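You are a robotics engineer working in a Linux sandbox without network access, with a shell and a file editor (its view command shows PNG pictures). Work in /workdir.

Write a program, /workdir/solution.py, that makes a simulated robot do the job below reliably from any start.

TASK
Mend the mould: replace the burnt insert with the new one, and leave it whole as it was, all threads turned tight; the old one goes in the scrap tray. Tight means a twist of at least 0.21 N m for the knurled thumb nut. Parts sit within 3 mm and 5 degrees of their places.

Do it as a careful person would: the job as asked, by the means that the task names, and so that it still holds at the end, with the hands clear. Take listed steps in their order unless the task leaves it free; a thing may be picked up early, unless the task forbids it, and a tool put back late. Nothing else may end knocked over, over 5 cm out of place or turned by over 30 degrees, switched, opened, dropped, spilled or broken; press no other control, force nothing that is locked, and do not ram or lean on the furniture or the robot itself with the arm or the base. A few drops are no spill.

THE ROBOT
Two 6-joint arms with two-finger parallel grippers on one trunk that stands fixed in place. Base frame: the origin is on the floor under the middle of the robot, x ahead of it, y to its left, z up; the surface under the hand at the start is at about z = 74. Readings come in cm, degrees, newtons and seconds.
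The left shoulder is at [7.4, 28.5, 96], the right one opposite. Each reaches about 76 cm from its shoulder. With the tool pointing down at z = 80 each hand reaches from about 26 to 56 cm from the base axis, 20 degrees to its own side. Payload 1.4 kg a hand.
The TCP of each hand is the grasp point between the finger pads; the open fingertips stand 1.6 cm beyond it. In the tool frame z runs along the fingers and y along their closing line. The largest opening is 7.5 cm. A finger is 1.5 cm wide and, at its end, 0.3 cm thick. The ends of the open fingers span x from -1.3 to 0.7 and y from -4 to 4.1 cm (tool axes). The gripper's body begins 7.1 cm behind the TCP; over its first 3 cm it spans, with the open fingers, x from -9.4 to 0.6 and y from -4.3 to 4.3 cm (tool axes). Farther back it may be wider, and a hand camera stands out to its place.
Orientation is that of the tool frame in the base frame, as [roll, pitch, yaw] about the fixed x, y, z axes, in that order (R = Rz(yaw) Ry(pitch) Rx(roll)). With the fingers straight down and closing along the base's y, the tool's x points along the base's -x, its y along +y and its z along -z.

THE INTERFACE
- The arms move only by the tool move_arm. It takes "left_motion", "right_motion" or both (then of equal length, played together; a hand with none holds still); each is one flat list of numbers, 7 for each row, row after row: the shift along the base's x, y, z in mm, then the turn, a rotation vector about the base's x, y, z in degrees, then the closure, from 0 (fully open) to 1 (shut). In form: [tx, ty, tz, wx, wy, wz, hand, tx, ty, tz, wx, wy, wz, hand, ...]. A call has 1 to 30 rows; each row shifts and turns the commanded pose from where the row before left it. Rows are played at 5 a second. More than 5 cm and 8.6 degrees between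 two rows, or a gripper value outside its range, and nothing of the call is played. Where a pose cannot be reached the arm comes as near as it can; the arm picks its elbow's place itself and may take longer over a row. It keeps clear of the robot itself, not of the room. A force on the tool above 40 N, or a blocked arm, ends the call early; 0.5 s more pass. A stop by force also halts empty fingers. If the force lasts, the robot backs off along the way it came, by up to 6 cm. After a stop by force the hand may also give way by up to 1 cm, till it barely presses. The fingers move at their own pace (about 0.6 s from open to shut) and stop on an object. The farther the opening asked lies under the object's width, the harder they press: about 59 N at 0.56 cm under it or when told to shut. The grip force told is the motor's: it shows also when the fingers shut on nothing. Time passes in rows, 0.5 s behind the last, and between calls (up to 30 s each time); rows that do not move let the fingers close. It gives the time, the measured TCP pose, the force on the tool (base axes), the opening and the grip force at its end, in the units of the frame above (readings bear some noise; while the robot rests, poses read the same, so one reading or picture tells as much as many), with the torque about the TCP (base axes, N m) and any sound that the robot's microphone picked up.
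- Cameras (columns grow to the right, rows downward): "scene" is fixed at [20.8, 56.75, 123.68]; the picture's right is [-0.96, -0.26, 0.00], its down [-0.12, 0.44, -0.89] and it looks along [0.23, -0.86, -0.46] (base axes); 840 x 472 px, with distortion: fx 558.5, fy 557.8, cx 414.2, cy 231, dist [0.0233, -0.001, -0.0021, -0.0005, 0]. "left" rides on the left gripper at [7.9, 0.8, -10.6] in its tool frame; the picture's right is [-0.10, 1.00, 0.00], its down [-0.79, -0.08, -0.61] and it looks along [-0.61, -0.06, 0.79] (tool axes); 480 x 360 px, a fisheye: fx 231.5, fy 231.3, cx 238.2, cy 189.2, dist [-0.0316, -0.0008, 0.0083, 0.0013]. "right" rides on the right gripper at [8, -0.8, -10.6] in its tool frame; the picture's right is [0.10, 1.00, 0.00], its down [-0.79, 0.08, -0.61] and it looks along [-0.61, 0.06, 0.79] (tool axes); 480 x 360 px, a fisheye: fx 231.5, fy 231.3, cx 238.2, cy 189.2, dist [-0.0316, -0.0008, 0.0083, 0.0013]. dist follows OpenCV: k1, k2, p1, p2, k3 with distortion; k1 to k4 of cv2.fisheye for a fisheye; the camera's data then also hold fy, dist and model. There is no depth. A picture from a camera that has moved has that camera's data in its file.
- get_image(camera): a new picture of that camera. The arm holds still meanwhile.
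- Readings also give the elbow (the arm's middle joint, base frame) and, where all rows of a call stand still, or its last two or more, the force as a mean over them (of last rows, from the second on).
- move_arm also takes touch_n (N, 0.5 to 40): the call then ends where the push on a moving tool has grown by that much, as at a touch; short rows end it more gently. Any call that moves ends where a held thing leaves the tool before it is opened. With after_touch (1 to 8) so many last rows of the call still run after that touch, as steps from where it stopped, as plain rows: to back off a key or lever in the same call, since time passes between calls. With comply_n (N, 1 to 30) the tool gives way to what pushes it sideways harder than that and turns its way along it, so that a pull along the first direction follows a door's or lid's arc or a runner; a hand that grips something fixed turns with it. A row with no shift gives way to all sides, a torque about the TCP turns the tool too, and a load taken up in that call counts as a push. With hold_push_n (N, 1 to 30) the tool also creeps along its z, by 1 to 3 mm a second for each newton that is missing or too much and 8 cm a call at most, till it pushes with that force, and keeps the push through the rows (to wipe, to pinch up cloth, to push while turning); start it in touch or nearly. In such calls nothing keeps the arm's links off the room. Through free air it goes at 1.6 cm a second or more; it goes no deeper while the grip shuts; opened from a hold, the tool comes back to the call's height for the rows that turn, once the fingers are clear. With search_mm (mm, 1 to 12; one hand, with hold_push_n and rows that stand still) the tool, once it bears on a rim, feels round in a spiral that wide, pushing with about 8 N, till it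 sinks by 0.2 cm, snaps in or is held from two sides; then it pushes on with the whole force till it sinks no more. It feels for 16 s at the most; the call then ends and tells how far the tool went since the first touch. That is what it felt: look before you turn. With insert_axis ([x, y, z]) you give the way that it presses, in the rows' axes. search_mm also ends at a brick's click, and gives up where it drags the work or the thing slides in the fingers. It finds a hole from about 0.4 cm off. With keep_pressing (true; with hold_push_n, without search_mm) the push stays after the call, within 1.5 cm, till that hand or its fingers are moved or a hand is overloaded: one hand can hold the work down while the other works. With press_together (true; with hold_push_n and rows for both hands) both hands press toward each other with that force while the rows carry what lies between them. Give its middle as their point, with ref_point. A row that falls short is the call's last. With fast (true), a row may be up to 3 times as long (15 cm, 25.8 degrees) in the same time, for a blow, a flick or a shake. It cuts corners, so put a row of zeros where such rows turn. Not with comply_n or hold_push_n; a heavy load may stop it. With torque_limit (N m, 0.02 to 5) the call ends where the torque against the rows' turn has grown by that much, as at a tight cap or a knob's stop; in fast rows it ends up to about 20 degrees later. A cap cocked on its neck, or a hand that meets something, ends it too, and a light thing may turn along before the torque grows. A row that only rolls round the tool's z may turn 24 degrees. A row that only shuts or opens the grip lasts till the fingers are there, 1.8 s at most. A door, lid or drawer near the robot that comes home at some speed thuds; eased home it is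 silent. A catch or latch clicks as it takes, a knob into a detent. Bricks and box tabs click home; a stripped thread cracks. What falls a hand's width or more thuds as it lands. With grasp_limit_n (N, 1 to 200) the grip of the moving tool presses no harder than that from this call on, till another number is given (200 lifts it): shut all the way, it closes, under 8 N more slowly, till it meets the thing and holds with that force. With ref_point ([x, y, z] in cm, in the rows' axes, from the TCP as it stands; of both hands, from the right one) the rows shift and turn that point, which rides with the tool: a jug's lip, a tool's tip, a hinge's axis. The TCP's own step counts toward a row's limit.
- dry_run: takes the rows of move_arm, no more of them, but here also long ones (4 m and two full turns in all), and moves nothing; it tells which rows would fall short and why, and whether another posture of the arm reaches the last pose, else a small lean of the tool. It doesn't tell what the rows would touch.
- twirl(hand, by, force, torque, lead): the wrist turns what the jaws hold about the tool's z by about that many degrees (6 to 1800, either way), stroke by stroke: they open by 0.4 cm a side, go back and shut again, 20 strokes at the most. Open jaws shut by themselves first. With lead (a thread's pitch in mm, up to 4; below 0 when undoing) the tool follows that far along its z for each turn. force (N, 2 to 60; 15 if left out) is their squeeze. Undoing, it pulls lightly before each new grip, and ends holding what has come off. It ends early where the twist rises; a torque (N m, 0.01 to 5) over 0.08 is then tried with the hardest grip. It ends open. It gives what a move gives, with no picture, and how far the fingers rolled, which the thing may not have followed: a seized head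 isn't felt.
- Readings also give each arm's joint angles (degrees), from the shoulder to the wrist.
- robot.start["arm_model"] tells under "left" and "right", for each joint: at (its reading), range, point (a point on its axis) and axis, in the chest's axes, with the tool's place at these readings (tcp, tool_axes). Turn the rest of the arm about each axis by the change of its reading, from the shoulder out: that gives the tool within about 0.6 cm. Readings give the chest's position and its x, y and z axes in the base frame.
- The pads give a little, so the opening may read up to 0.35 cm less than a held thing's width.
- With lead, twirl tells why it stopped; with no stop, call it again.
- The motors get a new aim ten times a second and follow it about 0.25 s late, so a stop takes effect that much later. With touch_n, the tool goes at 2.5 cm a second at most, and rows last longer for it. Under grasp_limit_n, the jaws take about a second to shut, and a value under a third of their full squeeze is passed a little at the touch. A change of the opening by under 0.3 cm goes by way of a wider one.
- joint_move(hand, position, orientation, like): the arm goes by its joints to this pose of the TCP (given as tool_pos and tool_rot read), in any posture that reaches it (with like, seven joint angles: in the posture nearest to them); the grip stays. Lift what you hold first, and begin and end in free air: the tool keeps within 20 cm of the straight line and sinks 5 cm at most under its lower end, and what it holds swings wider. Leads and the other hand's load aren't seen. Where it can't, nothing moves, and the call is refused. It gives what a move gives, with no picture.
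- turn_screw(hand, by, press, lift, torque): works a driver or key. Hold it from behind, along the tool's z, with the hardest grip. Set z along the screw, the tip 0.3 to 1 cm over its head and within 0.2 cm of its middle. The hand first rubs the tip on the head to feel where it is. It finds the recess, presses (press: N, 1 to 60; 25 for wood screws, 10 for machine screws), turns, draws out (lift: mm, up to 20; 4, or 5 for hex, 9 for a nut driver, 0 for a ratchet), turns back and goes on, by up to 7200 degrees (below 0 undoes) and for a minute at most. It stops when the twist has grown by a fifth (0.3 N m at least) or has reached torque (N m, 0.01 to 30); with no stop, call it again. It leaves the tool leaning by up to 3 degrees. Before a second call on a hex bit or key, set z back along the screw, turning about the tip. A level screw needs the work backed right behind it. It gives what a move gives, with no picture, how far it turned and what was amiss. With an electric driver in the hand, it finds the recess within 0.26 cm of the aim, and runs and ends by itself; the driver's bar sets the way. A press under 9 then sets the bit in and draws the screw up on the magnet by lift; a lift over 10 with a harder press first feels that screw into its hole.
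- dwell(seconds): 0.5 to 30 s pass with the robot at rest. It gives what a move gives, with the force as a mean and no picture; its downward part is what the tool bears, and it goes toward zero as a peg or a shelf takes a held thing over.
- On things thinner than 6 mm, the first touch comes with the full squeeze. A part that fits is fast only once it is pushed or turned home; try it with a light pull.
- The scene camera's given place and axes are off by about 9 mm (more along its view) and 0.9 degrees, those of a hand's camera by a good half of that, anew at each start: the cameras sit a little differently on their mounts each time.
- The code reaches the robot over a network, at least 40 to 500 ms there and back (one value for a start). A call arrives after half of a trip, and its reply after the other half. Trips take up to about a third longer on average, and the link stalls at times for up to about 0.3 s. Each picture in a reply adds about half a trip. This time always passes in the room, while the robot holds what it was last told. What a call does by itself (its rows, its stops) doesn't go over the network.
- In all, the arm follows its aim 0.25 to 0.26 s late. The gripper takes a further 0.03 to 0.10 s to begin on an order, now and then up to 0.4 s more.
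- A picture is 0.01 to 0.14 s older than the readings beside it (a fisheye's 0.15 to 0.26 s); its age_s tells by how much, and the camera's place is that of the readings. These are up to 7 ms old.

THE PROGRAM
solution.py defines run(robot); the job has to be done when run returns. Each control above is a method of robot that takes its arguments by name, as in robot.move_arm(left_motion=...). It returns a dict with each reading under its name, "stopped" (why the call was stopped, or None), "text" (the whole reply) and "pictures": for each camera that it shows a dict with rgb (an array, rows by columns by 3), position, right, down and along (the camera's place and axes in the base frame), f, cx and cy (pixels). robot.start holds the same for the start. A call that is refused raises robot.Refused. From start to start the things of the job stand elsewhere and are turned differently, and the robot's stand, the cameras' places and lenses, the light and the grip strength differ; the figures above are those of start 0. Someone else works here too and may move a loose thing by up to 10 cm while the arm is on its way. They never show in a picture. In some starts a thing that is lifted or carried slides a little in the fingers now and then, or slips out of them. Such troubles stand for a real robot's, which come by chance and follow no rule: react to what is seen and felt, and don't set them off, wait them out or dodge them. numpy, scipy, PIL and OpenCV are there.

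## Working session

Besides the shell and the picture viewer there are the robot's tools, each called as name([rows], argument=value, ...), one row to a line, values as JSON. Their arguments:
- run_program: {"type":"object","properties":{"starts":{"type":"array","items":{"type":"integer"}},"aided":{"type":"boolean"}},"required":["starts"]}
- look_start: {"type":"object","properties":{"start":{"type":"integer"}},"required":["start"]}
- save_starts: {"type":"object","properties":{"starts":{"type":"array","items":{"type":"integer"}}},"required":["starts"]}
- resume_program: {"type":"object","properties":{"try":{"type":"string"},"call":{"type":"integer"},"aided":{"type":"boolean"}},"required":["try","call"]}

Start 0 reads:
time_s: 0.0
left_tool_pos: [27.32, 2.37, 98.1]
left_tool_rot: [-179.9, 0.5, 179.7]
left_contact_force: [-0.4, 1.1, -0.5]
left_wrist_torque: [-0.01, 0.0, 0.02]
left_width: 7.5
left_grip_force: 0.0
left_joint angles: [47.2, 23.3, 0.0, 76.1, 80.2, 90.3, 47.0]
left_elbow: [14.49, 20.93, 120.46]
right_tool_pos: [29.85, -25.82, 100.13]
right_tool_rot: [179.7, 0.1, 179.9]
right_contact_force: [0.7, -0.5, 0.1]
right_wrist_torque: [0.03, 0.05, -0.02]
right_width: 7.51
right_grip_force: 0.1
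right_joint angles: [8.2, 2.9, 0.0, 96.7, 80.2, 89.7, 8.3]
right_elbow: [9.57, -29.68, 122.42]
chest position: [-0.02, -0.01, 95.98]
chest axes: [[1.0, -0.0004, 0.0], [0.0004, 1.0, 0.0], [0.0, 0.0, 1.0]]
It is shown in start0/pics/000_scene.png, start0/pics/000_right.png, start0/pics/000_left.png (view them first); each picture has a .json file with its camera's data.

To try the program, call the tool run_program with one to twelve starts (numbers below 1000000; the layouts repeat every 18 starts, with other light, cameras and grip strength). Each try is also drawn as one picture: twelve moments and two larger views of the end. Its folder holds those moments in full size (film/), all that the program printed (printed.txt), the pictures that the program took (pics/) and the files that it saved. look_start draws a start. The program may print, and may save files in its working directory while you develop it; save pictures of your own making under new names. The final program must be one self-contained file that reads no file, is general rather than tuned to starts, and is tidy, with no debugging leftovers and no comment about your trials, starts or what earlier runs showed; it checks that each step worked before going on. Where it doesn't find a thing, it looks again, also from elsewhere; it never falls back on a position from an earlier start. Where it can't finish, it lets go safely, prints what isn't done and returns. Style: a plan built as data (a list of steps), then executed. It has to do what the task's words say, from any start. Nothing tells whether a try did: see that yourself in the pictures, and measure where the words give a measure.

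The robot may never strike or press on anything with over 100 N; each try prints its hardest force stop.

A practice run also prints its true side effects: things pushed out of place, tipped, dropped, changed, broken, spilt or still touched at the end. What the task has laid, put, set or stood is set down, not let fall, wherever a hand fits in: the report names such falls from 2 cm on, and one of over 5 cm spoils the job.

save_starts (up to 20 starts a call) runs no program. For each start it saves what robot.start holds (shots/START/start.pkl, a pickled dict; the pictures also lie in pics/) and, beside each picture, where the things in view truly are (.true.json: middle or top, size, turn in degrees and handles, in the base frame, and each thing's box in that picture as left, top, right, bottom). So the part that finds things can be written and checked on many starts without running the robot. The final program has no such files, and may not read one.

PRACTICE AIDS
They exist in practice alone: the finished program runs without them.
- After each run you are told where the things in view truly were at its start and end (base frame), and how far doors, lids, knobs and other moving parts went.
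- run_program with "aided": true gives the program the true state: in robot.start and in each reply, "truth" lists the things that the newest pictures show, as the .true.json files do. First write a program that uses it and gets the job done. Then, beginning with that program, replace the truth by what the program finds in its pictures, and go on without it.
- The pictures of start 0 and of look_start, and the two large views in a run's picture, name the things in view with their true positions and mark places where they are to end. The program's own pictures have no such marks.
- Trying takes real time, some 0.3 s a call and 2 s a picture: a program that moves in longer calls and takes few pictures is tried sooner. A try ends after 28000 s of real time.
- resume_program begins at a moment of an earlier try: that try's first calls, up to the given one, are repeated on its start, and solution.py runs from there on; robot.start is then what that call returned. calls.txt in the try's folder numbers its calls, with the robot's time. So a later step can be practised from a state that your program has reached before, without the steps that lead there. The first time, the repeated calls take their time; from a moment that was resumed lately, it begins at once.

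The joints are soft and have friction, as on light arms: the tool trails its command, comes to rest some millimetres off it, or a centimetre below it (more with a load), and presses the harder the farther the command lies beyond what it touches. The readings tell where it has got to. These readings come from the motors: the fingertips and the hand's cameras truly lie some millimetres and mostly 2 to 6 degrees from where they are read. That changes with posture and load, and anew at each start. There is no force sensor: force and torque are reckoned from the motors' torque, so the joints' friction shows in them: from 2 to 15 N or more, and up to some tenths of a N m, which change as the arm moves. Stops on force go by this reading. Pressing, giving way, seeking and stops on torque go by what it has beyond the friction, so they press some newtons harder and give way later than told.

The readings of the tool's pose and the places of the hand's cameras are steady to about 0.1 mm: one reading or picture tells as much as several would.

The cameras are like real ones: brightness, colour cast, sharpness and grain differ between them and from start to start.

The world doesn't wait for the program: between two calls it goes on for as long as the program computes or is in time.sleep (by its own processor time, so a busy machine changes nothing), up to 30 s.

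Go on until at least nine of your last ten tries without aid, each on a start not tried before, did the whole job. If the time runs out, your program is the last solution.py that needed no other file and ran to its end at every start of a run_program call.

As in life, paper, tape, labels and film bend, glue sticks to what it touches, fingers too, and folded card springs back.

```bash
cd /workdir; ls -laR . | head -60; for f in start0/pics/*.json; do echo $f; cat $f; echo; done; nproc; free -g; python3 -V
```

```text
.:
total 16
drwxr-xr-x  4 agent agent 4096 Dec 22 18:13 .
drwxr-xr-x 22 root  root  4096 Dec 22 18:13 ..
drwxr-xr-x  2 agent agent 4096 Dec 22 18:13 pics
drwxr-xr-x  3 agent agent 4096 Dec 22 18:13 start0

./pics:
total 8
drwxr-xr-x 2 agent agent 4096 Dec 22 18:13 .
drwxr-xr-x 4 agent agent 4096 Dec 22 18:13 ..

./start0:
total 12
drwxr-xr-x 3 agent agent 4096 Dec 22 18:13 .
drwxr-xr-x 4 agent agent 4096 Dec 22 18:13 ..
drwxr-xr-x 2 agent agent 4096 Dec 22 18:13 pics

./start0/pics:
total 948
drwxr-xr-x 2 agent agent   4096 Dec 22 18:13 .
drwxr-xr-x 3 agent agent   4096 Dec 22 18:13 ..
-rw-r--r-- 1 agent agent    272 Jan  1  1970 000_left.json
-rw-r--r-- 1 agent agent 224542 Jan  1  1970 000_left.png
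-rw-r--r-- 1 agent agent    273 Jan  1  1970 000_right.json
-rw-r--r-- 1 agent agent 225653 Jan  1  1970 000_right.png
-rw-r--r-- 1 agent agent    274 Jan  1  1970 000_scene.json
-rw-r--r-- 1 agent agent 495355 Jan  1  1970 000_scene.png
start0/pics/000_left.json
{"position": [19.16, 3.17, 108.66], "right": [0.1028, 0.9947, 0.0005], "down": [0.7817, -0.0811, 0.6183], "along": [0.6151, -0.0632, -0.786], "f": 231.5, "cx": 238.2, "cy": 189.2, "fy": 231.3, "dist": [-0.0316, -0.0008, 0.0083, 0.0013], "model": "fisheye", "age_s": 0.219}
start0/pics/000_right.json
{"position": [21.88, -26.59, 110.65], "right": [-0.094, 0.9956, 0.0064], "down": [0.7858, 0.0703, 0.6144], "along": [0.6112, 0.0628, -0.7889], "f": 231.5, "cx": 238.2, "cy": 189.2, "fy": 231.3, "dist": [-0.0316, -0.0008, 0.0083, 0.0013], "model": "fisheye", "age_s": 0.232}
start0/pics/000_scene.json
{"position": [20.8, 56.75, 123.68], "right": [-0.965, -0.2624, 0.0], "down": [-0.1199, 0.4408, -0.8895], "along": [0.2334, -0.8584, -0.4569], "f": 558.5, "cx": 414.2, "cy": 231.0, "fy": 557.8, "dist": [0.0233, -0.001, -0.0021, -0.0005, 0], "model": "radial", "age_s": 0.063}
2
               total        used        free      shared  buff/cache   available
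Mem:               3           0           3           0           0           3
Swap:              0           0           0
Python 3.13.15
```

View /workdir/start0/pics/000_scene.png

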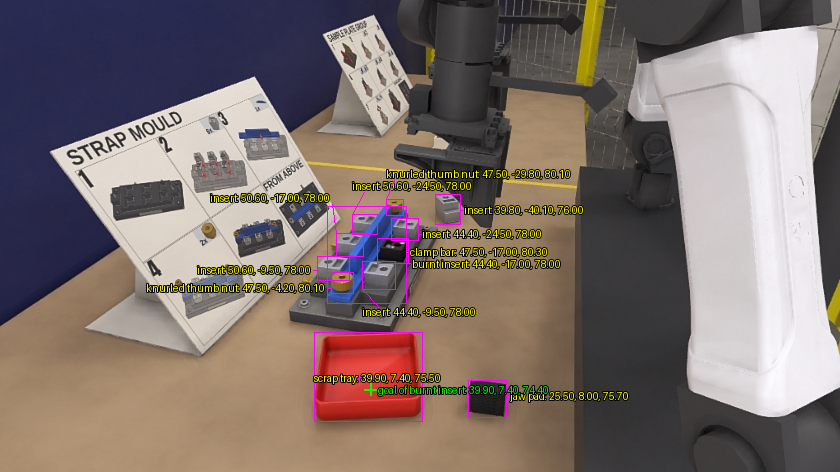

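View /workdir/start0/pics/000_left.png

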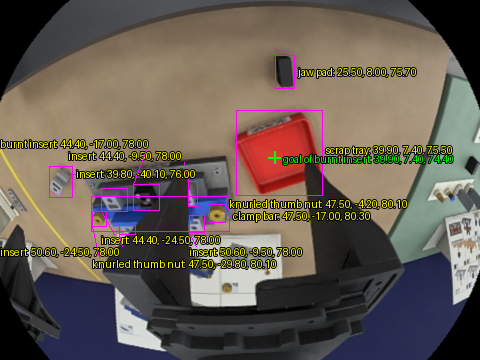

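View /workdir/start0/pics/000_right.png

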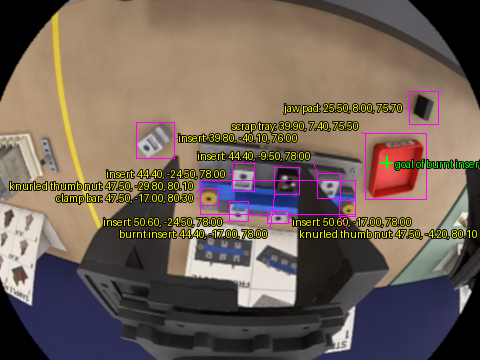

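save_starts(starts=[0,1,2,3,4,5,6,7,8,9,10,11,12,13,14,15,16,17])

```text
shots/0: start.pkl, pics/000_scene.true.json, pics/000_right.true.json, pics/000_left.true.json
shots/1: start.pkl, pics/000_scene.true.json, pics/000_right.true.json, pics/000_left.true.json
shots/2: start.pkl, pics/000_scene.true.json, pics/000_right.true.json, pics/000_left.true.json
shots/3: start.pkl, pics/000_scene.true.json, pics/000_right.true.json, pics/000_left.true.json
shots/4: start.pkl, pics/000_scene.true.json, pics/000_right.true.json, pics/000_left.true.json
shots/5: start.pkl, pics/000_scene.true.json, pics/000_right.true.json, pics/000_left.true.json
shots/6: start.pkl, pics/000_scene.true.json, pics/000_right.true.json, pics/000_left.true.json
shots/7: start.pkl, pics/000_scene.true.json, pics/000_right.true.json, pics/000_left.true.json
shots/8: start.pkl, pics/000_scene.true.json, pics/000_right.true.json, pics/000_left.true.json
shots/9: start.pkl, pics/000_scene.true.json, pics/000_right.true.json, pics/000_left.true.json
shots/10: start.pkl, pics/000_scene.true.json, pics/000_right.true.json, pics/000_left.true.json
shots/11: start.pkl, pics/000_scene.true.json, pics/000_right.true.json, pics/000_left.true.json
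shots/12: start.pkl, pics/000_scene.true.json, pics/000_right.true.json, pics/000_left.true.json
shots/13: start.pkl, pics/000_scene.true.json, pics/000_right.true.json, pics/000_left.true.json
shots/14: start.pkl, pics/000_scene.true.json, pics/000_right.true.json, pics/000_left.true.json
shots/15: start.pkl, pics/000_scene.true.json, pics/000_right.true.json, pics/000_left.true.json
shots/16: start.pkl, pics/000_scene.true.json, pics/000_right.true.json, pics/000_left.true.json
shots/17: start.pkl, pics/000_scene.true.json, pics/000_right.true.json, pics/000_left.true.json
```

```bash
cd /workdir; ls -R shots/0; cat shots/0/pics/000_scene.true.json; echo; python3 -c "
import pickle
d=pickle.load(open('shots/0/start.pkl','rb'))
for k,v in d.items():
    if k=='pictures':
        for c,p in v.items(): print(c,{a:(b.shape if hasattr(b,'shape') and b.ndim==3 else b) for a,b in p.items()})
    else: print(k,repr(v))
"
```

```text
shots/0:
pics
start.pkl

shots/0/pics:
000_left.json
000_left.png
000_left.true.json
000_right.json
000_right.png
000_right.true.json
000_scene.json
000_scene.png
000_scene.true.json
{"time_s": 0.0, "things": [{"name": "insert", "centre": [44.4, -9.5, 78.0], "size": [3.2, 4.6, 4.0], "yaw": -90.0, "tilt": 0, "foot_top_z": [76.0, 80.0], "box": [362, 261, 395, 289]}, {"name": "insert", "centre": [39.8, -40.1, 76.0], "size": [3.2, 4.6, 4.0], "yaw": 35.0, "tilt": 0, "foot_top_z": [74.0, 78.0], "box": [435, 194, 460, 224]}, {"name": "insert", "centre": [44.4, -24.5, 78.0], "size": [3.2, 4.6, 4.0], "yaw": -90.0, "tilt": 0, "foot_top_z": [76.0, 80.0], "box": [391, 218, 418, 240]}, {"name": "insert", "centre": [50.6, -9.5, 78.0], "size": [3.2, 4.6, 4.0], "yaw": 90.0, "tilt": 0, "foot_top_z": [76.0, 80.0], "box": [317, 256, 349, 280]}, {"name": "insert", "centre":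 [50.6, -17.0, 78.0], "size": [3.2, 4.6, 4.0], "yaw": 90.0, "tilt": 0, "foot_top_z": [76.0, 80.0], "box": [336, 233, 363, 256]}, {"name": "insert", "centre": [50.6, -24.5, 78.0], "size": [3.2, 4.6, 4.0], "yaw": 90.0, "tilt": 0, "foot_top_z": [76.0, 80.0], "box": [352, 214, 377, 234]}, {"name": "clamp bar", "centre": [47.5, -17.0, 80.3], "size": [29.2, 3.3, 4.0], "yaw": -90.0, "tilt": 0, "foot_top_z": [78.3, 82.3], "box": [327, 206, 406, 303]}, {"name": "knurled thumb nut", "centre": [47.5, -4.2, 80.1], "size": [2.9, 2.9, 2.1], "yaw": -90.0, "tilt": 0, "foot_top_z": [79.1, 81.2], "box": [331, 272, 353, 293]}, {"name": "knurled thumb nut", "centre": [47.5, -29.8, 80.1], "size": [2.9, 2.9, 2.1], "yaw": -90.0, "tilt": 0, "foot_top_z": [79.1, 81.2], "box": [386, 199, 403, 215]}, {"name": "burnt insert", "centre": [44.4, -17.0, 78.0], "size": [3.2, 4.6, 4.0], "yaw": -90.0, "tilt": 0, "foot_top_z": [76.0, 80.0], "box": [377, 238, 408, 263]}, {"name": "mould scrap", "top": [39.9, 7.4, 74.4], "size": [11.4, 11.4], "yaw": -72.0}, {"name": "jaw pad", "centre": [25.5, 8.0, 75.7], "size": [1.7, 4.1, 3.4], "yaw": -87.0, "tilt": 0, "foot_top_z": [74.0, 77.4], "box": [468, 380, 506, 417]}, {"name": "scrap tray", "centre": [39.9, 7.4, 75.5], "size": [12.0, 12.0, 3.0], "yaw": -72.0, "tilt": 0, "foot_top_z": [74.0, 77.0], "box": [314, 332, 422, 421]}]}
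stopped None
text 'time_s: 0.0\nleft_tool_pos: [27.32, 2.37, 98.1]\nleft_tool_rot: [-179.9, 0.5, 179.7]\nleft_contact_force: [-0.4, 1.1, -0.5]\nleft_wrist_torque: [-0.01, 0.0, 0.02]\nleft_width: 7.5\nleft_grip_force: 0.0\nleft_joint angles: [47.2, 23.3, 0.0, 76.1, 80.2, 90.3, 47.0]\nleft_elbow: [14.49, 20.93, 120.46]\nright_tool_pos: [29.85, -25.82, 100.13]\nright_tool_rot: [179.7, 0.1, 179.9]\nright_contact_force: [0.7, -0.5, 0.1]\nright_wrist_torque: [0.03, 0.05, -0.02]\nright_width: 7.51\nright_grip_force: 0.1\nright_joint angles: [8.2, 2.9, 0.0, 96.7, 80.2, 89.7, 8.3]\nright_elbow: [9.57, -29.68, 122.42]\nchest position: [-0.02, -0.01, 95.98]\nchest axes: [[1.0, -0.0004, 0.0], [0.0004, 1.0, 0.0], [0.0, 0.0, 1.0]]'
time_s 0.0
left_tool_pos [27.32, 2.37, 98.1]
left_tool_rot [-179.9, 0.5, 179.7]
left_contact_force [-0.4, 1.1, -0.5]
left_wrist_torque [-0.01, 0.0, 0.02]
left_width 7.5
left_grip_force 0.0
left_joint angles [47.2, 23.3, 0.0, 76.1, 80.2, 90.3, 47.0]
left_elbow [14.49, 20.93, 120.46]
right_tool_pos [29.85, -25.82, 100.13]
right_tool_rot [179.7, 0.1, 179.9]
right_contact_force [0.7, -0.5, 0.1]
right_wrist_torque [0.03, 0.05, -0.02]
right_width 7.51
right_grip_force 0.1
right_joint angles [8.2, 2.9, 0.0, 96.7, 80.2, 89.7, 8.3]
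right_elbow [9.57, -29.68, 122.42]
chest position [-0.02, -0.01, 95.98]
chest axes [[1.0, -0.0004, 0.0], [0.0004, 1.0, 0.0], [0.0, 0.0, 1.0]]
scene {'position': array([ 20.8 ,  56.75, 123.68]), 'right': array([-0.965 , -0.2624,  0.    ]), 'down': array([-0.1199,  0.4408, -0.8895]), 'along': array([ 0.2334, -0.8584, -0.4569]), 'f': 558.5, 'cx': 414.2, 'cy': 231.0, 'fy': 557.8, 'dist': array([ 0.0233, -0.001 , -0.0021, -0.0005,  0.    ]), 'model': 'radial', 'age_s': 0.063, 'rgb': (472, 840, 3)}
right {'position': array([ 21.88, -26.59, 110.65]), 'right': array([-0.094 ,  0.9956,  0.0064]), 'down': array([0.7858, 0.0703, 0.6144]), 'along': array([ 0.6112,  0.0628, -0.7889]), 'f': 231.5, 'cx': 238.2, 'cy': 189.2, 'fy': 231.3, 'dist': array([-0.0316, -0.0008,  0.0083,  0.0013]), 'model': 'fisheye', 'age_s': 0.232, 'rgb': (360, 480, 3)}
left {'position': array([ 19.16,   3.17, 108.66]), 'right': array([1.028e-01, 9.947e-01, 5.000e-04]), 'down': array([ 0.7817, -0.0811,  0.6183]), 'along': array([ 0.6151, -0.0632, -0.786 ]), 'f': 231.5, 'cx': 238.2, 'cy': 189.2, 'fy': 231.3, 'dist': array([-0.0316, -0.0008,  0.0083,  0.0013]), 'model': 'fisheye', 'age_s': 0.219, 'rgb': (360, 480, 3)}
arm_model {'left': {'at': [47.21, 23.3, 0.0, 76.12, 80.22, 90.3, 46.98], 'range': [[-148.0, 173.0], [-88.0, 118.0], [0.0, 0.0], [2.0, 175.0], [-88.0, 88.0], [2.0, 178.0], [-118.0, 118.0]], 'point': [[6.0, 30.0, -4.09], [7.36, 28.53, 0.0], [7.36, 28.53, 0.0], [14.45, 20.87, 24.25], [31.54, 2.41, 26.15], [34.25, -0.52, 18.78], [31.6, 2.37, 15.22]], 'axis': [[0.0, 0.0, -1.0], [0.7339, 0.6793, 0.0], [0.0, 0.0, 0.0], [0.7339, 0.6793, 0.0], [0.7339, 0.6793, 0.0], [0.6793, -0.7339, 0.0062], [-0.0081, 0.0009, 1.0]], 'slides': [False, False, False, False, False, False, False], 'tcp': [27.3, 2.38, 2.09], 'tool_axes':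 [[-1.0, 0.004, -0.0081], [0.004, 1.0, -0.0009], [0.0081, -0.0009, -1.0]]}, 'right': {'at': [8.22, 2.91, 0.0, 96.74, 80.17, 89.68, 8.34], 'range': [[-148.0, 173.0], [-88.0, 118.0], [0.0, 0.0], [2.0, 175.0], [-88.0, 88.0], [2.0, 178.0], [-118.0, 118.0]], 'point': [[6.0, -30.0, -4.09], [7.98, -29.71, 0.0], [7.98, -29.71, 0.0], [9.31, -29.52, 26.37], [34.21, -25.92, 28.18], [38.14, -25.36, 20.79], [34.24, -25.9, 17.25]], 'axis': [[0.0, 0.0, 1.0], [-0.1429, 0.9897, 0.0], [0.0, 0.0, 0.0], [-0.1429, 0.9897, 0.0], [-0.1429, 0.9897, 0.0], [-0.9897, -0.1429, -0.0032], [0.0024, 0.006, -1.0]], 'slides': [False, False, False, False, False, False, False], 'tcp': [29.87, -25.81, 4.14], 'tool_axes': [[-1.0, 0.0022, -0.0024], [0.0021, 1.0, 0.006], [0.0024, 0.006, -1.0]]}}
```

```bash
cd /workdir; python3 -c "
import pickle,json
from PIL import Image
import numpy as np
for s in range(18):
    d=pickle.load(open(f'shots/{s}/start.pkl','rb'))
    print('---',s,d['left_tool_pos'],d['right_tool_pos'],d['chest position'],d['pictures']['scene']['position'])
    seen={}
    for c in ['scene','left','right']:
        for t in json.load(open(f'shots/{s}/pics/000_{c}.true.json'))['things']:
            seen[(t['name'],tuple(t.get('centre',t.get('top'))))]=t
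    for (n,c),t in sorted(seen.items()): print('  ',n,c,t['size'],t['yaw'])
" > /tmp/all.txt; head -150 /tmp/all.txt
python3 -c "
import pickle
from PIL import Image
for k in range(3):
    im=Image.new('RGB',(1680,1416))
    for i in range(6):
        d=pickle.load(open(f'/workdir/shots/{k*6+i}/start.pkl','rb'))
        im.paste(Image.fromarray(d['pictures']['scene']['rgb']),((i%2)*840,(i//2)*472))
    im.save(f'/tmp/sc{k}.png')
d=pickle.load(open('/workdir/shots/0/start.pkl','rb'))
Image.fromarray(d['pictures']['scene']['rgb']).crop((40,60,520,430)).resize((1680,1295),Image.LANCZOS).save('/tmp/z.png')
"
```

```text
--- 0 [27.32, 2.37, 98.1] [29.85, -25.82, 100.13] [-0.02, -0.01, 95.98] [ 20.8   56.75 123.68]
   burnt insert (44.4, -17.0, 78.0) [3.2, 4.6, 4.0] -90.0
   clamp bar (47.5, -17.0, 80.3) [29.2, 3.3, 4.0] -90.0
   insert (39.8, -40.1, 76.0) [3.2, 4.6, 4.0] 35.0
   insert (44.4, -24.5, 78.0) [3.2, 4.6, 4.0] -90.0
   insert (44.4, -9.5, 78.0) [3.2, 4.6, 4.0] -90.0
   insert (50.6, -24.5, 78.0) [3.2, 4.6, 4.0] 90.0
   insert (50.6, -17.0, 78.0) [3.2, 4.6, 4.0] 90.0
   insert (50.6, -9.5, 78.0) [3.2, 4.6, 4.0] 90.0
   jaw pad (25.5, 8.0, 75.7) [1.7, 4.1, 3.4] -87.0
   knurled thumb nut (47.5, -29.8, 80.1) [2.9, 2.9, 2.1] -90.0
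   knurled thumb nut (47.5, -4.2, 80.1) [2.9, 2.9, 2.1] -90.0
   mould scrap (39.9, 7.4, 74.4) [11.4, 11.4] -72.0
   scrap tray (39.9, 7.4, 75.5) [12.0, 12.0, 3.0] -72.0
--- 1 [27.48, 2.5, 98.05] [30.79, -25.03, 98.04] [-0.01, -0.01, 96.0] [ 10.51  60.97 114.95]
   burnt insert (44.4, -12.0, 78.0) [3.2, 4.6, 4.0] -90.0
   clamp bar (47.5, -12.0, 80.3) [29.2, 3.3, 4.0] -90.0
   insert (38.0, -33.5, 76.0) [3.2, 4.6, 4.0] 32.0
   insert (44.4, -19.5, 78.0) [3.2, 4.6, 4.0] -90.0
   insert (44.4, -4.5, 78.0) [3.2, 4.6, 4.0] -90.0
   insert (50.6, -19.5, 78.0) [3.2, 4.6, 4.0] 90.0
   insert (50.6, -12.0, 78.0) [3.2, 4.6, 4.0] 90.0
   insert (50.6, -4.5, 78.0) [3.2, 4.6, 4.0] 90.0
   jaw pad (25.5, 13.0, 75.7) [1.7, 4.1, 3.4] -87.0
   knurled thumb nut (47.5, -24.8, 80.1) [2.9, 2.9, 2.1] -90.0
   knurled thumb nut (47.5, 0.8, 80.1) [2.9, 2.9, 2.1] -90.0
   mould scrap (43.5, 13.3, 74.4) [11.4, 11.4] 20.0
   scrap tray (43.5, 13.3, 75.5) [12.0, 12.0, 3.0] 20.0
--- 2 [30.91, 12.39, 98.06] [24.21, -48.32, 102.31] [0.01, -0.01, 95.99] [ 38.35 105.03 139.47]
   black-tipped post strap (45.3, -60.5, 75.9) [9.3, 2.5, 3.8] 0.0
   burnt insert (44.4, -7.0, 78.0) [3.2, 4.6, 4.0] -90.0
   clamp bar (47.5, -7.0, 80.3) [29.2, 3.3, 4.0] -90.0
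   insert (33.9, -30.6, 76.0) [3.2, 4.6, 4.0] 74.0
   insert (44.4, -14.5, 78.0) [3.2, 4.6, 4.0] -90.0
   insert (44.4, 0.5, 78.0) [3.2, 4.6, 4.0] -90.0
   insert (50.6, -14.5, 78.0) [3.2, 4.6, 4.0] 90.0
   insert (50.6, -7.0, 78.0) [3.2, 4.6, 4.0] 90.0
   insert (50.6, 0.5, 78.0) [3.2, 4.6, 4.0] 90.0
   jaw pad (25.5, 18.0, 75.7) [1.7, 4.1, 3.4] -87.0
   knurled thumb nut (47.5, -19.8, 80.1) [2.9, 2.9, 2.1] -90.0
   knurled thumb nut (47.5, 5.8, 80.1) [2.9, 2.9, 2.1] -90.0
   mould scrap (44.4, 20.6, 74.4) [11.4, 11.4] -54.0
   pasted negative plate (45.3, -72.1, 81.6) [10.0, 0.5, 13.6] 0.0
   pasted negative plate (45.3, -68.5, 81.6) [10.0, 0.5, 13.6] 0.0
   scrap tray (44.4, 20.6, 75.5) [12.0, 12.0, 3.0] -54.0
--- 3 [26.83, 4.27, 98.02] [31.0, -24.31, 98.05] [0.0, -0.0, 96.02] [  6.42 -77.76 123.3 ]
   burnt insert (49.4, -17.0, 78.0) [3.2, 4.6, 4.0] -90.0
   clamp bar (52.5, -17.0, 80.3) [29.2, 3.3, 4.0] -90.0
   insert (45.7, -37.7, 76.0) [3.2, 4.6, 4.0] -46.0
   insert (49.4, -24.5, 78.0) [3.2, 4.6, 4.0] -90.0
   insert (49.4, -9.5, 78.0) [3.2, 4.6, 4.0] -90.0
   insert (55.6, -24.5, 78.0) [3.2, 4.6, 4.0] 90.0
   insert (55.6, -17.0, 78.0) [3.2, 4.6, 4.0] 90.0
   insert (55.6, -9.5, 78.0) [3.2, 4.6, 4.0] 90.0
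   jaw pad (30.5, 8.0, 75.7) [1.7, 4.1, 3.4] -87.0
   knurled thumb nut (52.5, -29.8, 80.1) [2.9, 2.9, 2.1] -90.0
   knurled thumb nut (52.5, -4.2, 80.1) [2.9, 2.9, 2.1] -90.0
   mould scrap (60.6, 10.9, 74.4) [11.4, 11.4] -86.0
   scrap tray (60.6, 10.9, 75.5) [12.0, 12.0, 3.0] -86.0
--- 4 [31.47, 10.81, 98.09] [24.36, -48.41, 98.12] [-0.0, 0.0, 96.0] [ 11.27  70.55 126.5 ]
   black-tipped post strap (45.3, -60.5, 75.9) [9.3, 2.5, 3.8] 0.0
   burnt insert (44.4, -7.0, 78.0) [3.2, 4.6, 4.0] -90.0
   clamp bar (47.5, -7.0, 80.3) [29.2, 3.3, 4.0] -90.0
   insert (27.5, -11.8, 76.0) [3.2, 4.6, 4.0] -57.0
   insert (44.4, -14.5, 78.0) [3.2, 4.6, 4.0] -90.0
   insert (44.4, 0.5, 78.0) [3.2, 4.6, 4.0] -90.0
   insert (50.6, -14.5, 78.0) [3.2, 4.6, 4.0] 90.0
   insert (50.6, -7.0, 78.0) [3.2, 4.6, 4.0] 90.0
   insert (50.6, 0.5, 78.0) [3.2, 4.6, 4.0] 90.0
   jaw pad (25.5, 18.0, 75.7) [1.7, 4.1, 3.4] -87.0
   knurled thumb nut (47.5, -19.8, 80.1) [2.9, 2.9, 2.1] -90.0
   knurled thumb nut (47.5, 5.8, 80.1) [2.9, 2.9, 2.1] -90.0
   mould scrap (49.1, 24.0, 74.4) [11.4, 11.4] -128.0
   pasted negative plate (45.3, -72.1, 81.6) [10.0, 0.5, 13.6] 0.0
   pasted negative plate (45.3, -68.5, 81.6) [10.0, 0.5, 13.6] 0.0
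   scrap tray (49.1, 24.0, 75.5) [12.0, 12.0, 3.0] -128.0
--- 5 [25.34, 10.13, 102.99] [24.65, -48.33, 97.94] [-0.01, 0.0, 96.0] [ 42.31  76.06 125.12]
   black-tipped post strap (45.3, -60.5, 75.9) [9.3, 2.5, 3.8] 0.0
   burnt insert (44.4, -7.0, 78.0) [3.2, 4.6, 4.0] -90.0
   clamp bar (47.5, -7.0, 80.3) [29.2, 3.3, 4.0] -90.0
   insert (34.4, -25.0, 76.0) [3.2, 4.6, 4.0] 161.0
   insert (44.4, -14.5, 78.0) [3.2, 4.6, 4.0] -90.0
   insert (44.4, 0.5, 78.0) [3.2, 4.6, 4.0] -90.0
   insert (50.6, -14.5, 78.0) [3.2, 4.6, 4.0] 90.0
   insert (50.6, -7.0, 78.0) [3.2, 4.6, 4.0] 90.0
   insert (50.6, 0.5, 78.0) [3.2, 4.6, 4.0] 90.0
   jaw pad (25.5, 18.0, 75.7) [1.7, 4.1, 3.4] -87.0
   knurled thumb nut (47.5, -19.8, 80.1) [2.9, 2.9, 2.1] -90.0
   knurled thumb nut (47.5, 5.8, 80.1) [2.9, 2.9, 2.1] -90.0
   mould scrap (48.4, 24.8, 74.4) [11.4, 11.4] -113.0
   pasted negative plate (45.3, -75.7, 81.6) [10.0, 0.5, 13.6] 0.0
   pasted negative plate (45.3, -72.1, 81.6) [10.0, 0.5, 13.6] 0.0
   pasted negative plate (45.3, -68.5, 81.6) [10.0, 0.5, 13.6] 0.0
--- 6 [31.09, 11.29, 98.14] [30.73, -13.82, 98.25] [0.01, -0.02, 96.01] [ 24.42  78.   118.42]
   burnt insert (44.4, -2.0, 78.0) [3.2, 4.6, 4.0] -90.0
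   clamp bar (47.5, -2.0, 80.3) [29.2, 3.3, 4.0] -90.0
   insert (44.4, -9.5, 78.0) [3.2, 4.6, 4.0] -90.0
   insert (44.4, 5.5, 78.0) [3.2, 4.6, 4.0] -90.0
   insert (50.6, -9.5, 78.0) [3.2, 4.6, 4.0] 90.0
   insert (50.6, -2.0, 78.0) [3.2, 4.6, 4.0] 90.0
   insert (50.6, 5.5, 78.0) [3.2, 4.6, 4.0] 90.0
   insert (52.1, -25.7, 76.0) [3.2, 4.6, 4.0] 160.0
   jaw pad (25.5, 23.0, 75.7) [1.7, 4.1, 3.4] -87.0
   knurled thumb nut (47.5, -14.8, 80.1) [2.9, 2.9, 2.1] -90.0
   knurled thumb nut (47.5, 10.8, 80.1) [2.9, 2.9, 2.1] -90.0
   leaflet (73.5, 9.9, 87.3) [42.0, 19.3, 26.5] -102.0
   mould scrap (39.0, 20.3, 74.4) [11.4, 11.4] -93.0
   scrap tray (39.0, 20.3, 75.5) [12.0, 12.0, 3.0] -93.0
--- 7 [24.81, 10.85, 102.56] [29.91, -14.93, 98.05] [-0.0, -0.0, 95.99] [  4.42 108.59 137.43]
   burnt insert (44.4, -2.0, 78.0) [3.2, 4.6, 4.0] -90.0
   clamp bar (47.5, -2.0, 80.3) [29.2, 3.3, 4.0] -90.0
   insert (32.6, 7.8, 76.0) [3.2, 4.6, 4.0] 75.0
   insert (44.4, -9.5, 78.0) [3.2, 4.6, 4.0] -90.0
   insert (44.4, 5.5, 78.0) [3.2, 4.6, 4.0] -90.0
   insert (50.6, -9.5, 78.0) [3.2, 4.6, 4.0] 90.0
   insert (50.6, -2.0, 78.0) [3.2, 4.6, 4.0] 90.0
   insert (50.6, 5.5, 78.0) [3.2, 4.6, 4.0] 90.0
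   jaw pad (25.5, 23.0, 75.7) [1.7, 4.1, 3.4] -87.0
   knurled thumb nut (47.5, -14.8, 80.1) [2.9, 2.9, 2.1] -90.0
   knurled thumb nut (47.5, 10.8, 80.1) [2.9, 2.9, 2.1] -90.0
   mould scrap (39.4, 27.9, 74.4) [11.4, 11.4] -117.0
   scrap tray (39.4, 27.9, 75.5) [12.0, 12.0, 3.0] -117.0
--- 8 [26.37, 7.82, 101.45] [33.72, -20.58, 98.07] [-0.02, -0.01, 96.0] [ 17.38  68.59 121.17]
   burnt insert (44.4, -12.0, 78.0) [3.2, 4.6, 4.0] -90.0
   clamp bar (47.5, -12.0, 80.3) [29.2, 3.3, 4.0] -90.0
   insert (42.1, -34.0, 76.0) [3.2, 4.6, 4.0] 64.0
   insert (44.4, -19.5, 78.0) [3.2, 4.6, 4.0] -90.0
   insert (44.4, -4.5, 78.0) [3.2, 4.6, 4.0] -90.0
   insert (50.6, -19.5, 78.0) [3.2, 4.6, 4.0] 90.0
   insert (50.6, -12.0, 78.0) [3.2, 4.6, 4.0] 90.0
   insert (50.6, -4.5, 78.0) [3.2, 4.6, 4.0] 90.0
   jaw pad (25.5, 13.0, 75.7) [1.7, 4.1, 3.4] -87.0
   knurled thumb nut (47.5, -24.8, 80.1) [2.9, 2.9, 2.1] -90.0
   knurled thumb nut (47.5, 0.8, 80.1) [2.9, 2.9, 2.1] -90.0
   leaflet (67.8, -18.0, 87.3) [42.0, 19.3, 26.5] -95.0
   mould scrap (57.2, 14.5, 74.4) [11.4, 11.4] -80.0
   scrap tray (57.2, 14.5, 75.5) [12.0, 12.0, 3.0] -80.0
--- 9 [27.43, 0.9, 98.09] [31.46, -23.83, 101.47] [0.01, 0.0, 96.0] [  0.6  -79.84 116.37]
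   burnt insert (44.4, -17.0, 78.0) [3.2, 4.6, 4.0] -90.0
   clamp bar (47.5, -17.0, 80.3) [29.2, 3.3, 4.0] -90.0
   insert (29.1, -36.0, 76.0) [3.2, 4.6, 4.0] 31.0
   insert (44.4, -24.5, 78.0) [3.2, 4.6, 4.0] -90.0
   insert (44.4, -9.5, 78.0) [3.2, 4.6, 4.0] -90.0
   insert (50.6, -24.5, 78.0) [3.2, 4.6, 4.0] 90.0
   insert (50.6, -17.0, 78.0) [3.2, 4.6, 4.0] 90.0
   insert (50.6, -9.5, 78.0) [3.2, 4.6, 4.0] 90.0
   jaw pad (25.5, 8.0, 75.7) [1.7, 4.1, 3.4] -87.0
   knurled thumb nut (47.5, -29.8, 80.1) [2.9, 2.9, 2.1] -90.0
   knurled thumb nut (47.5, -4.2, 80.1) [2.9, 2.9, 2.1] -90.0
   leaflet (72.2, -29.8, 87.3) [42.0, 19.3, 26.5] -100.0
```

View /tmp/z.png

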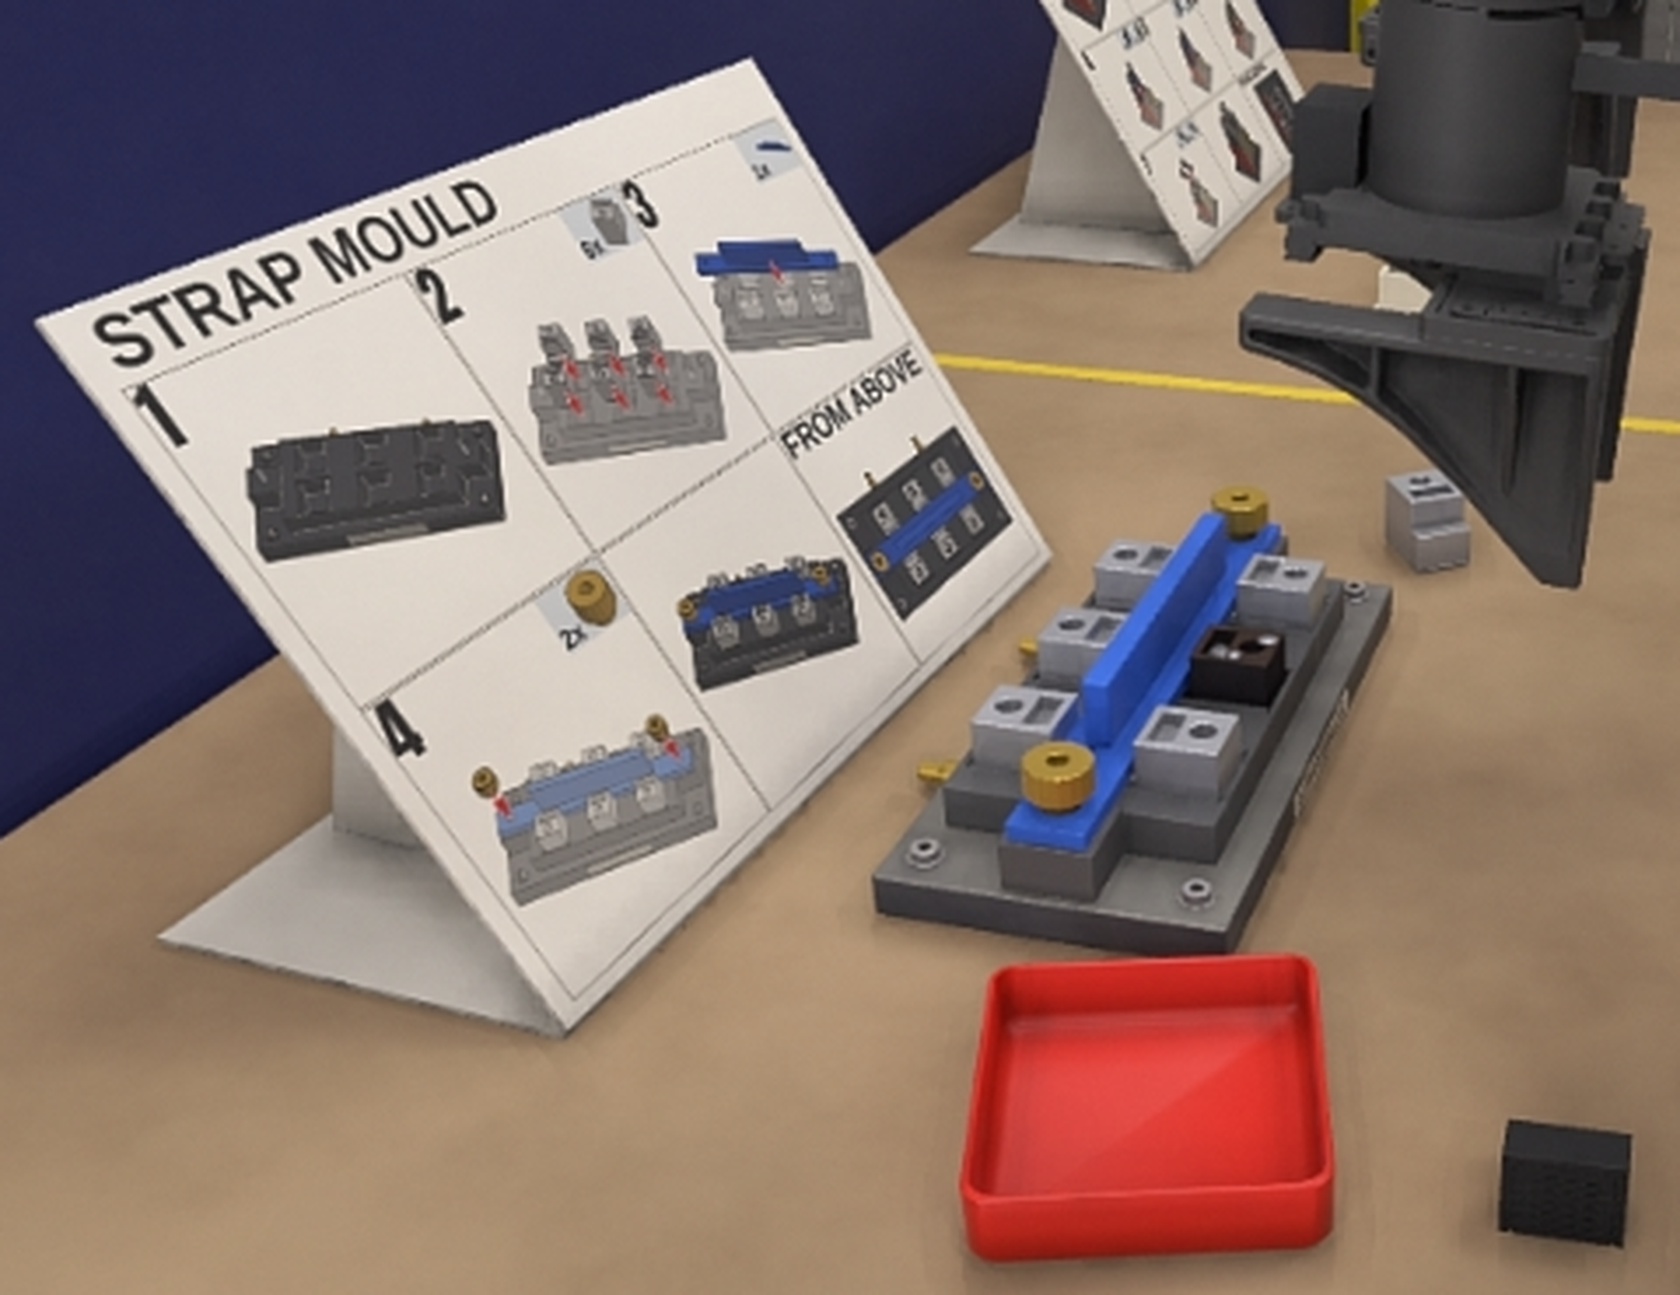

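View /tmp/sc0.png

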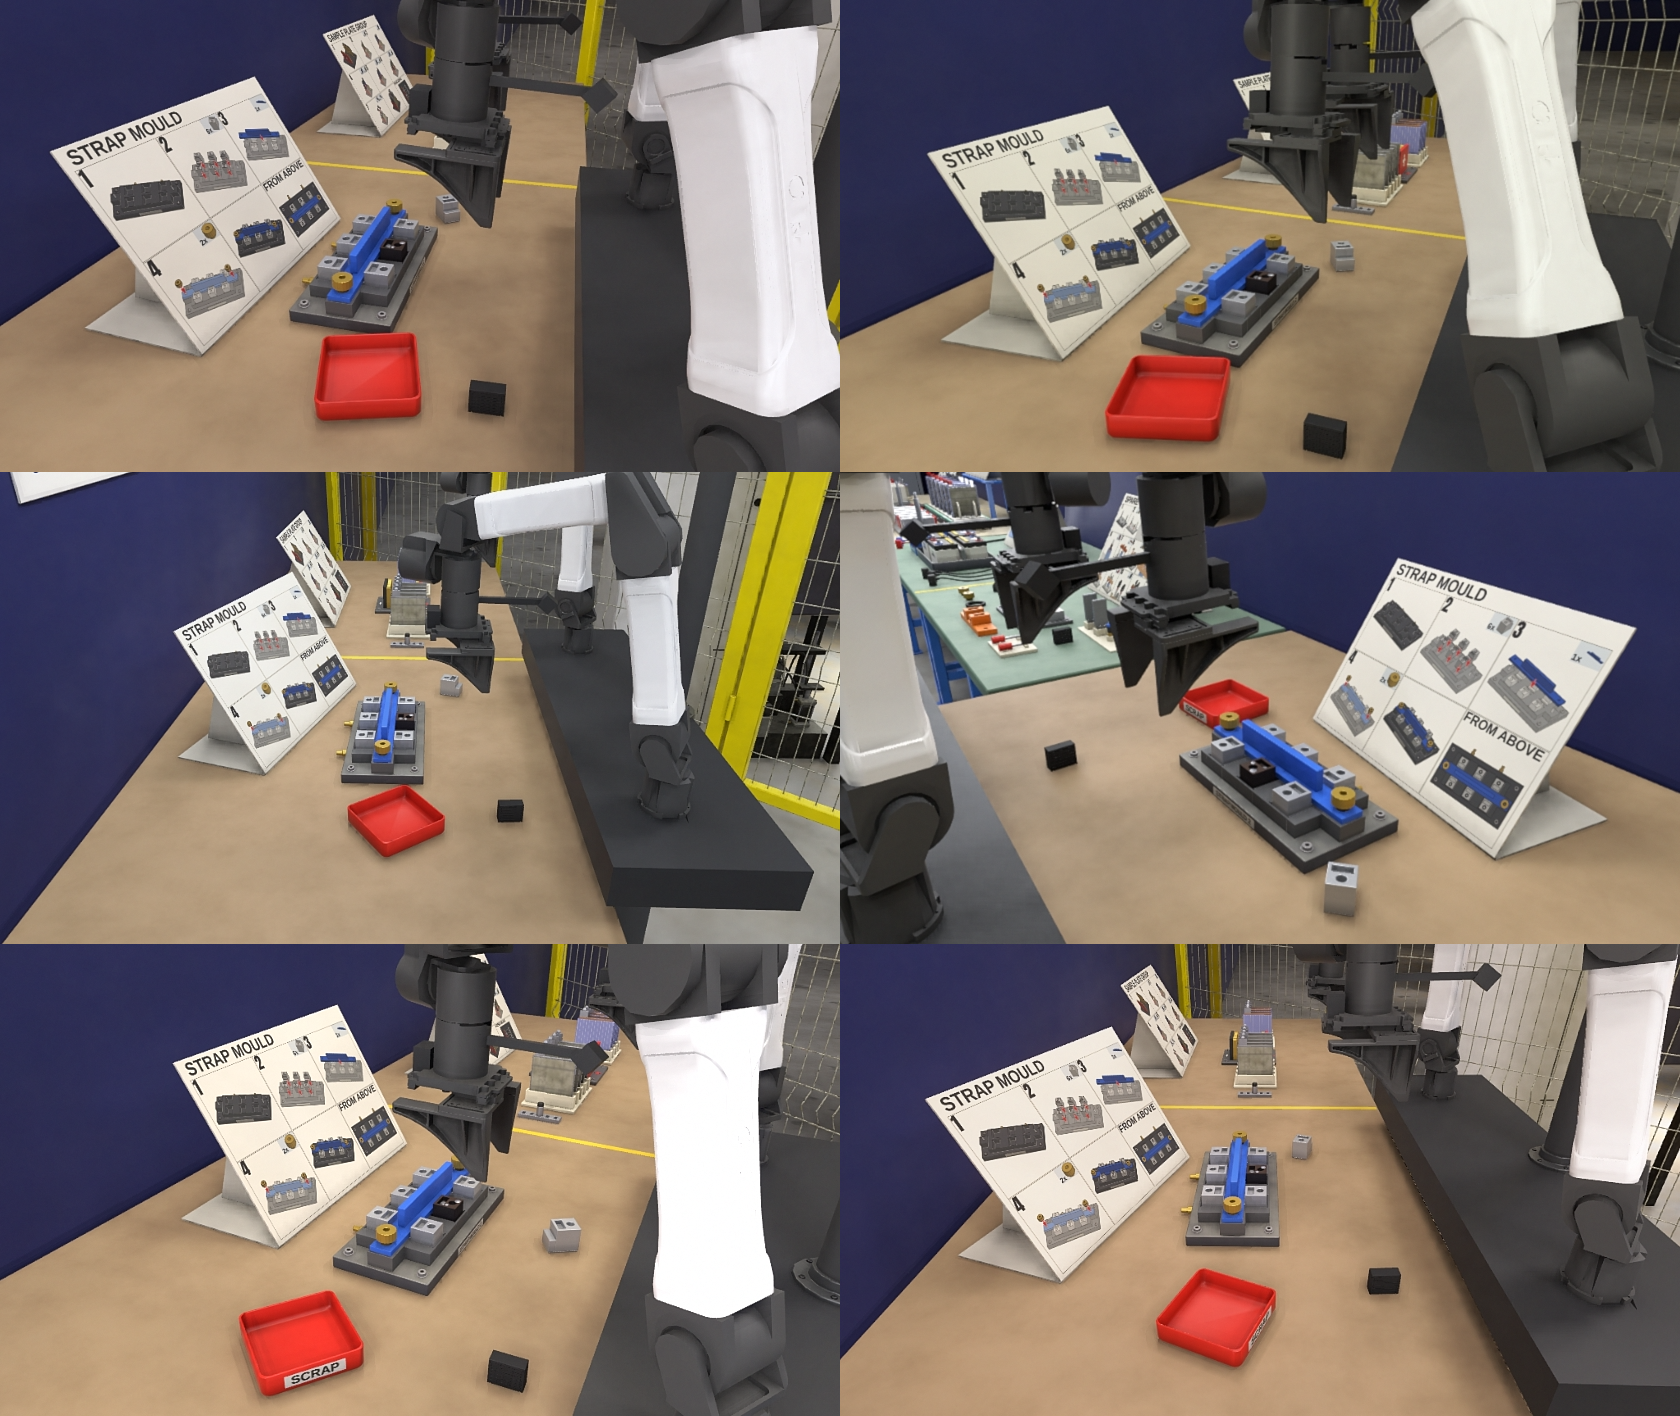

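```bash
cd /workdir; python3 -c "
import pickle,json
for s in range(18):
    d=pickle.load(open(f'shots/{s}/start.pkl','rb'))
    seen={}
    for c in ['scene','left','right']:
        for t in json.load(open(f'shots/{s}/pics/000_{c}.true.json'))['things']:
            seen[(t['name'],tuple(t.get('centre',t.get('top'))))]=t
    o=[]
    for (n,c),t in sorted(seen.items()):
        if n in('burnt insert','clamp bar','scrap tray','jaw pad','leaflet') or (n=='insert' and c[2]<77): o.append(f'{n[:5]} {c[0]},{c[1]} {t[\"yaw\"]:.0f}')
    print(s,'|'.join(o),'L',d['left_tool_pos'][:2],'R',d['right_tool_pos'][:2], 'S',d['pictures']['scene']['position'].round(0))
"
python3 -c "
import pickle
from PIL import Image
im=Image.new('RGB',(1920,1440))
for i in range(8):
    d=pickle.load(open(f'/workdir/shots/{i+6}/start.pkl','rb'))
    im.paste(Image.fromarray(d['pictures']['left']['rgb']),((i%2)*960,(i//2)*360))
    im.paste(Image.fromarray(d['pictures']['right']['rgb']),((i%2)*960+480,(i//2)*360))
im.save(f'/tmp/h.png')
"
```

```text
0 burnt 44.4,-17.0 -90|clamp 47.5,-17.0 -90|inser 39.8,-40.1 35|jaw p 25.5,8.0 -87|scrap 39.9,7.4 -72 L [27.32, 2.37] R [29.85, -25.82] S [ 21.  57. 124.]
1 burnt 44.4,-12.0 -90|clamp 47.5,-12.0 -90|inser 38.0,-33.5 32|jaw p 25.5,13.0 -87|scrap 43.5,13.3 20 L [27.48, 2.5] R [30.79, -25.03] S [ 11.  61. 115.]
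2 burnt 44.4,-7.0 -90|clamp 47.5,-7.0 -90|inser 33.9,-30.6 74|jaw p 25.5,18.0 -87|scrap 44.4,20.6 -54 L [30.91, 12.39] R [24.21, -48.32] S [ 38. 105. 139.]
3 burnt 49.4,-17.0 -90|clamp 52.5,-17.0 -90|inser 45.7,-37.7 -46|jaw p 30.5,8.0 -87|scrap 60.6,10.9 -86 L [26.83, 4.27] R [31.0, -24.31] S [  6. -78. 123.]
4 burnt 44.4,-7.0 -90|clamp 47.5,-7.0 -90|inser 27.5,-11.8 -57|jaw p 25.5,18.0 -87|scrap 49.1,24.0 -128 L [31.47, 10.81] R [24.36, -48.41] S [ 11.  71. 126.]
5 burnt 44.4,-7.0 -90|clamp 47.5,-7.0 -90|inser 34.4,-25.0 161|jaw p 25.5,18.0 -87 L [25.34, 10.13] R [24.65, -48.33] S [ 42.  76. 125.]
6 burnt 44.4,-2.0 -90|clamp 47.5,-2.0 -90|inser 52.1,-25.7 160|jaw p 25.5,23.0 -87|leafl 73.5,9.9 -102|scrap 39.0,20.3 -93 L [31.09, 11.29] R [30.73, -13.82] S [ 24.  78. 118.]
7 burnt 44.4,-2.0 -90|clamp 47.5,-2.0 -90|inser 32.6,7.8 75|jaw p 25.5,23.0 -87|scrap 39.4,27.9 -117 L [24.81, 10.85] R [29.91, -14.93] S [  4. 109. 137.]
8 burnt 44.4,-12.0 -90|clamp 47.5,-12.0 -90|inser 42.1,-34.0 64|jaw p 25.5,13.0 -87|leafl 67.8,-18.0 -95|scrap 57.2,14.5 -80 L [26.37, 7.82] R [33.72, -20.58] S [ 17.  69. 121.]
9 burnt 44.4,-17.0 -90|clamp 47.5,-17.0 -90|inser 29.1,-36.0 31|jaw p 25.5,8.0 -87|leafl 72.2,-29.8 -100|scrap 50.4,15.1 -65 L [27.43, 0.9] R [31.46, -23.83] S [  1. -80. 116.]
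10 burnt 49.4,-17.0 -90|clamp 52.5,-17.0 -90|inser 53.1,-48.5 101|jaw p 30.5,8.0 -87|scrap 46.6,8.2 -106 L [27.38, 1.44] R [31.54, -23.74] S [ 21. -93. 119.]
11 burnt 44.4,-12.0 -90|clamp 47.5,-12.0 -90|inser 28.1,-24.0 139|jaw p 25.5,13.0 -87|scrap 51.4,12.0 117 L [27.13, 3.92] R [31.27, -24.05] S [  11. -104.  136.]
12 burnt 44.4,-12.0 -90|clamp 47.5,-12.0 -90|inser 43.0,-32.7 -2|jaw p 25.5,13.0 -87|jaw p 44.5,68.5 -90|scrap 42.4,12.2 -80 L [29.07, 41.47] R [34.98, -30.64] S [ -7. -63. 113.]
13 burnt 44.4,-2.0 -90|clamp 47.5,-2.0 -90|inser 33.0,-1.9 51|jaw p 25.5,23.0 -87|scrap 40.1,27.0 -111 L [30.68, 12.62] R [26.18, -46.19] S [ 34.  82. 108.]
14 burnt 44.4,-7.0 -90|clamp 47.5,-7.0 -90|inser 39.6,-25.5 -127|jaw p 25.5,18.0 -87 L [27.78, 44.06] R [24.34, -48.46] S [ 18.  26. 180.]
15 burnt 44.4,-12.0 -90|clamp 47.5,-12.0 -90|inser 61.0,-17.7 -48|jaw p 25.5,13.0 -87|scrap 49.4,16.8 -65 L [26.78, 5.99] R [31.54, -23.98] S [ 31. -80. 119.]
16 burnt 44.4,-12.0 -90|clamp 47.5,-12.0 -90|inser 37.6,-18.4 87|jaw p 25.5,13.0 -87|scrap 40.4,12.4 -86 L [26.59, 6.91] R [22.05, -50.46] S [ 23. -94. 117.]
17 burnt 49.4,-17.0 -90|clamp 52.5,-17.0 -90|inser 39.7,-41.9 12|jaw p 30.5,8.0 -87|scrap 54.7,13.5 -102 L [27.42, 1.09] R [30.79, -24.6] S [ 49.  68. 113.]
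```

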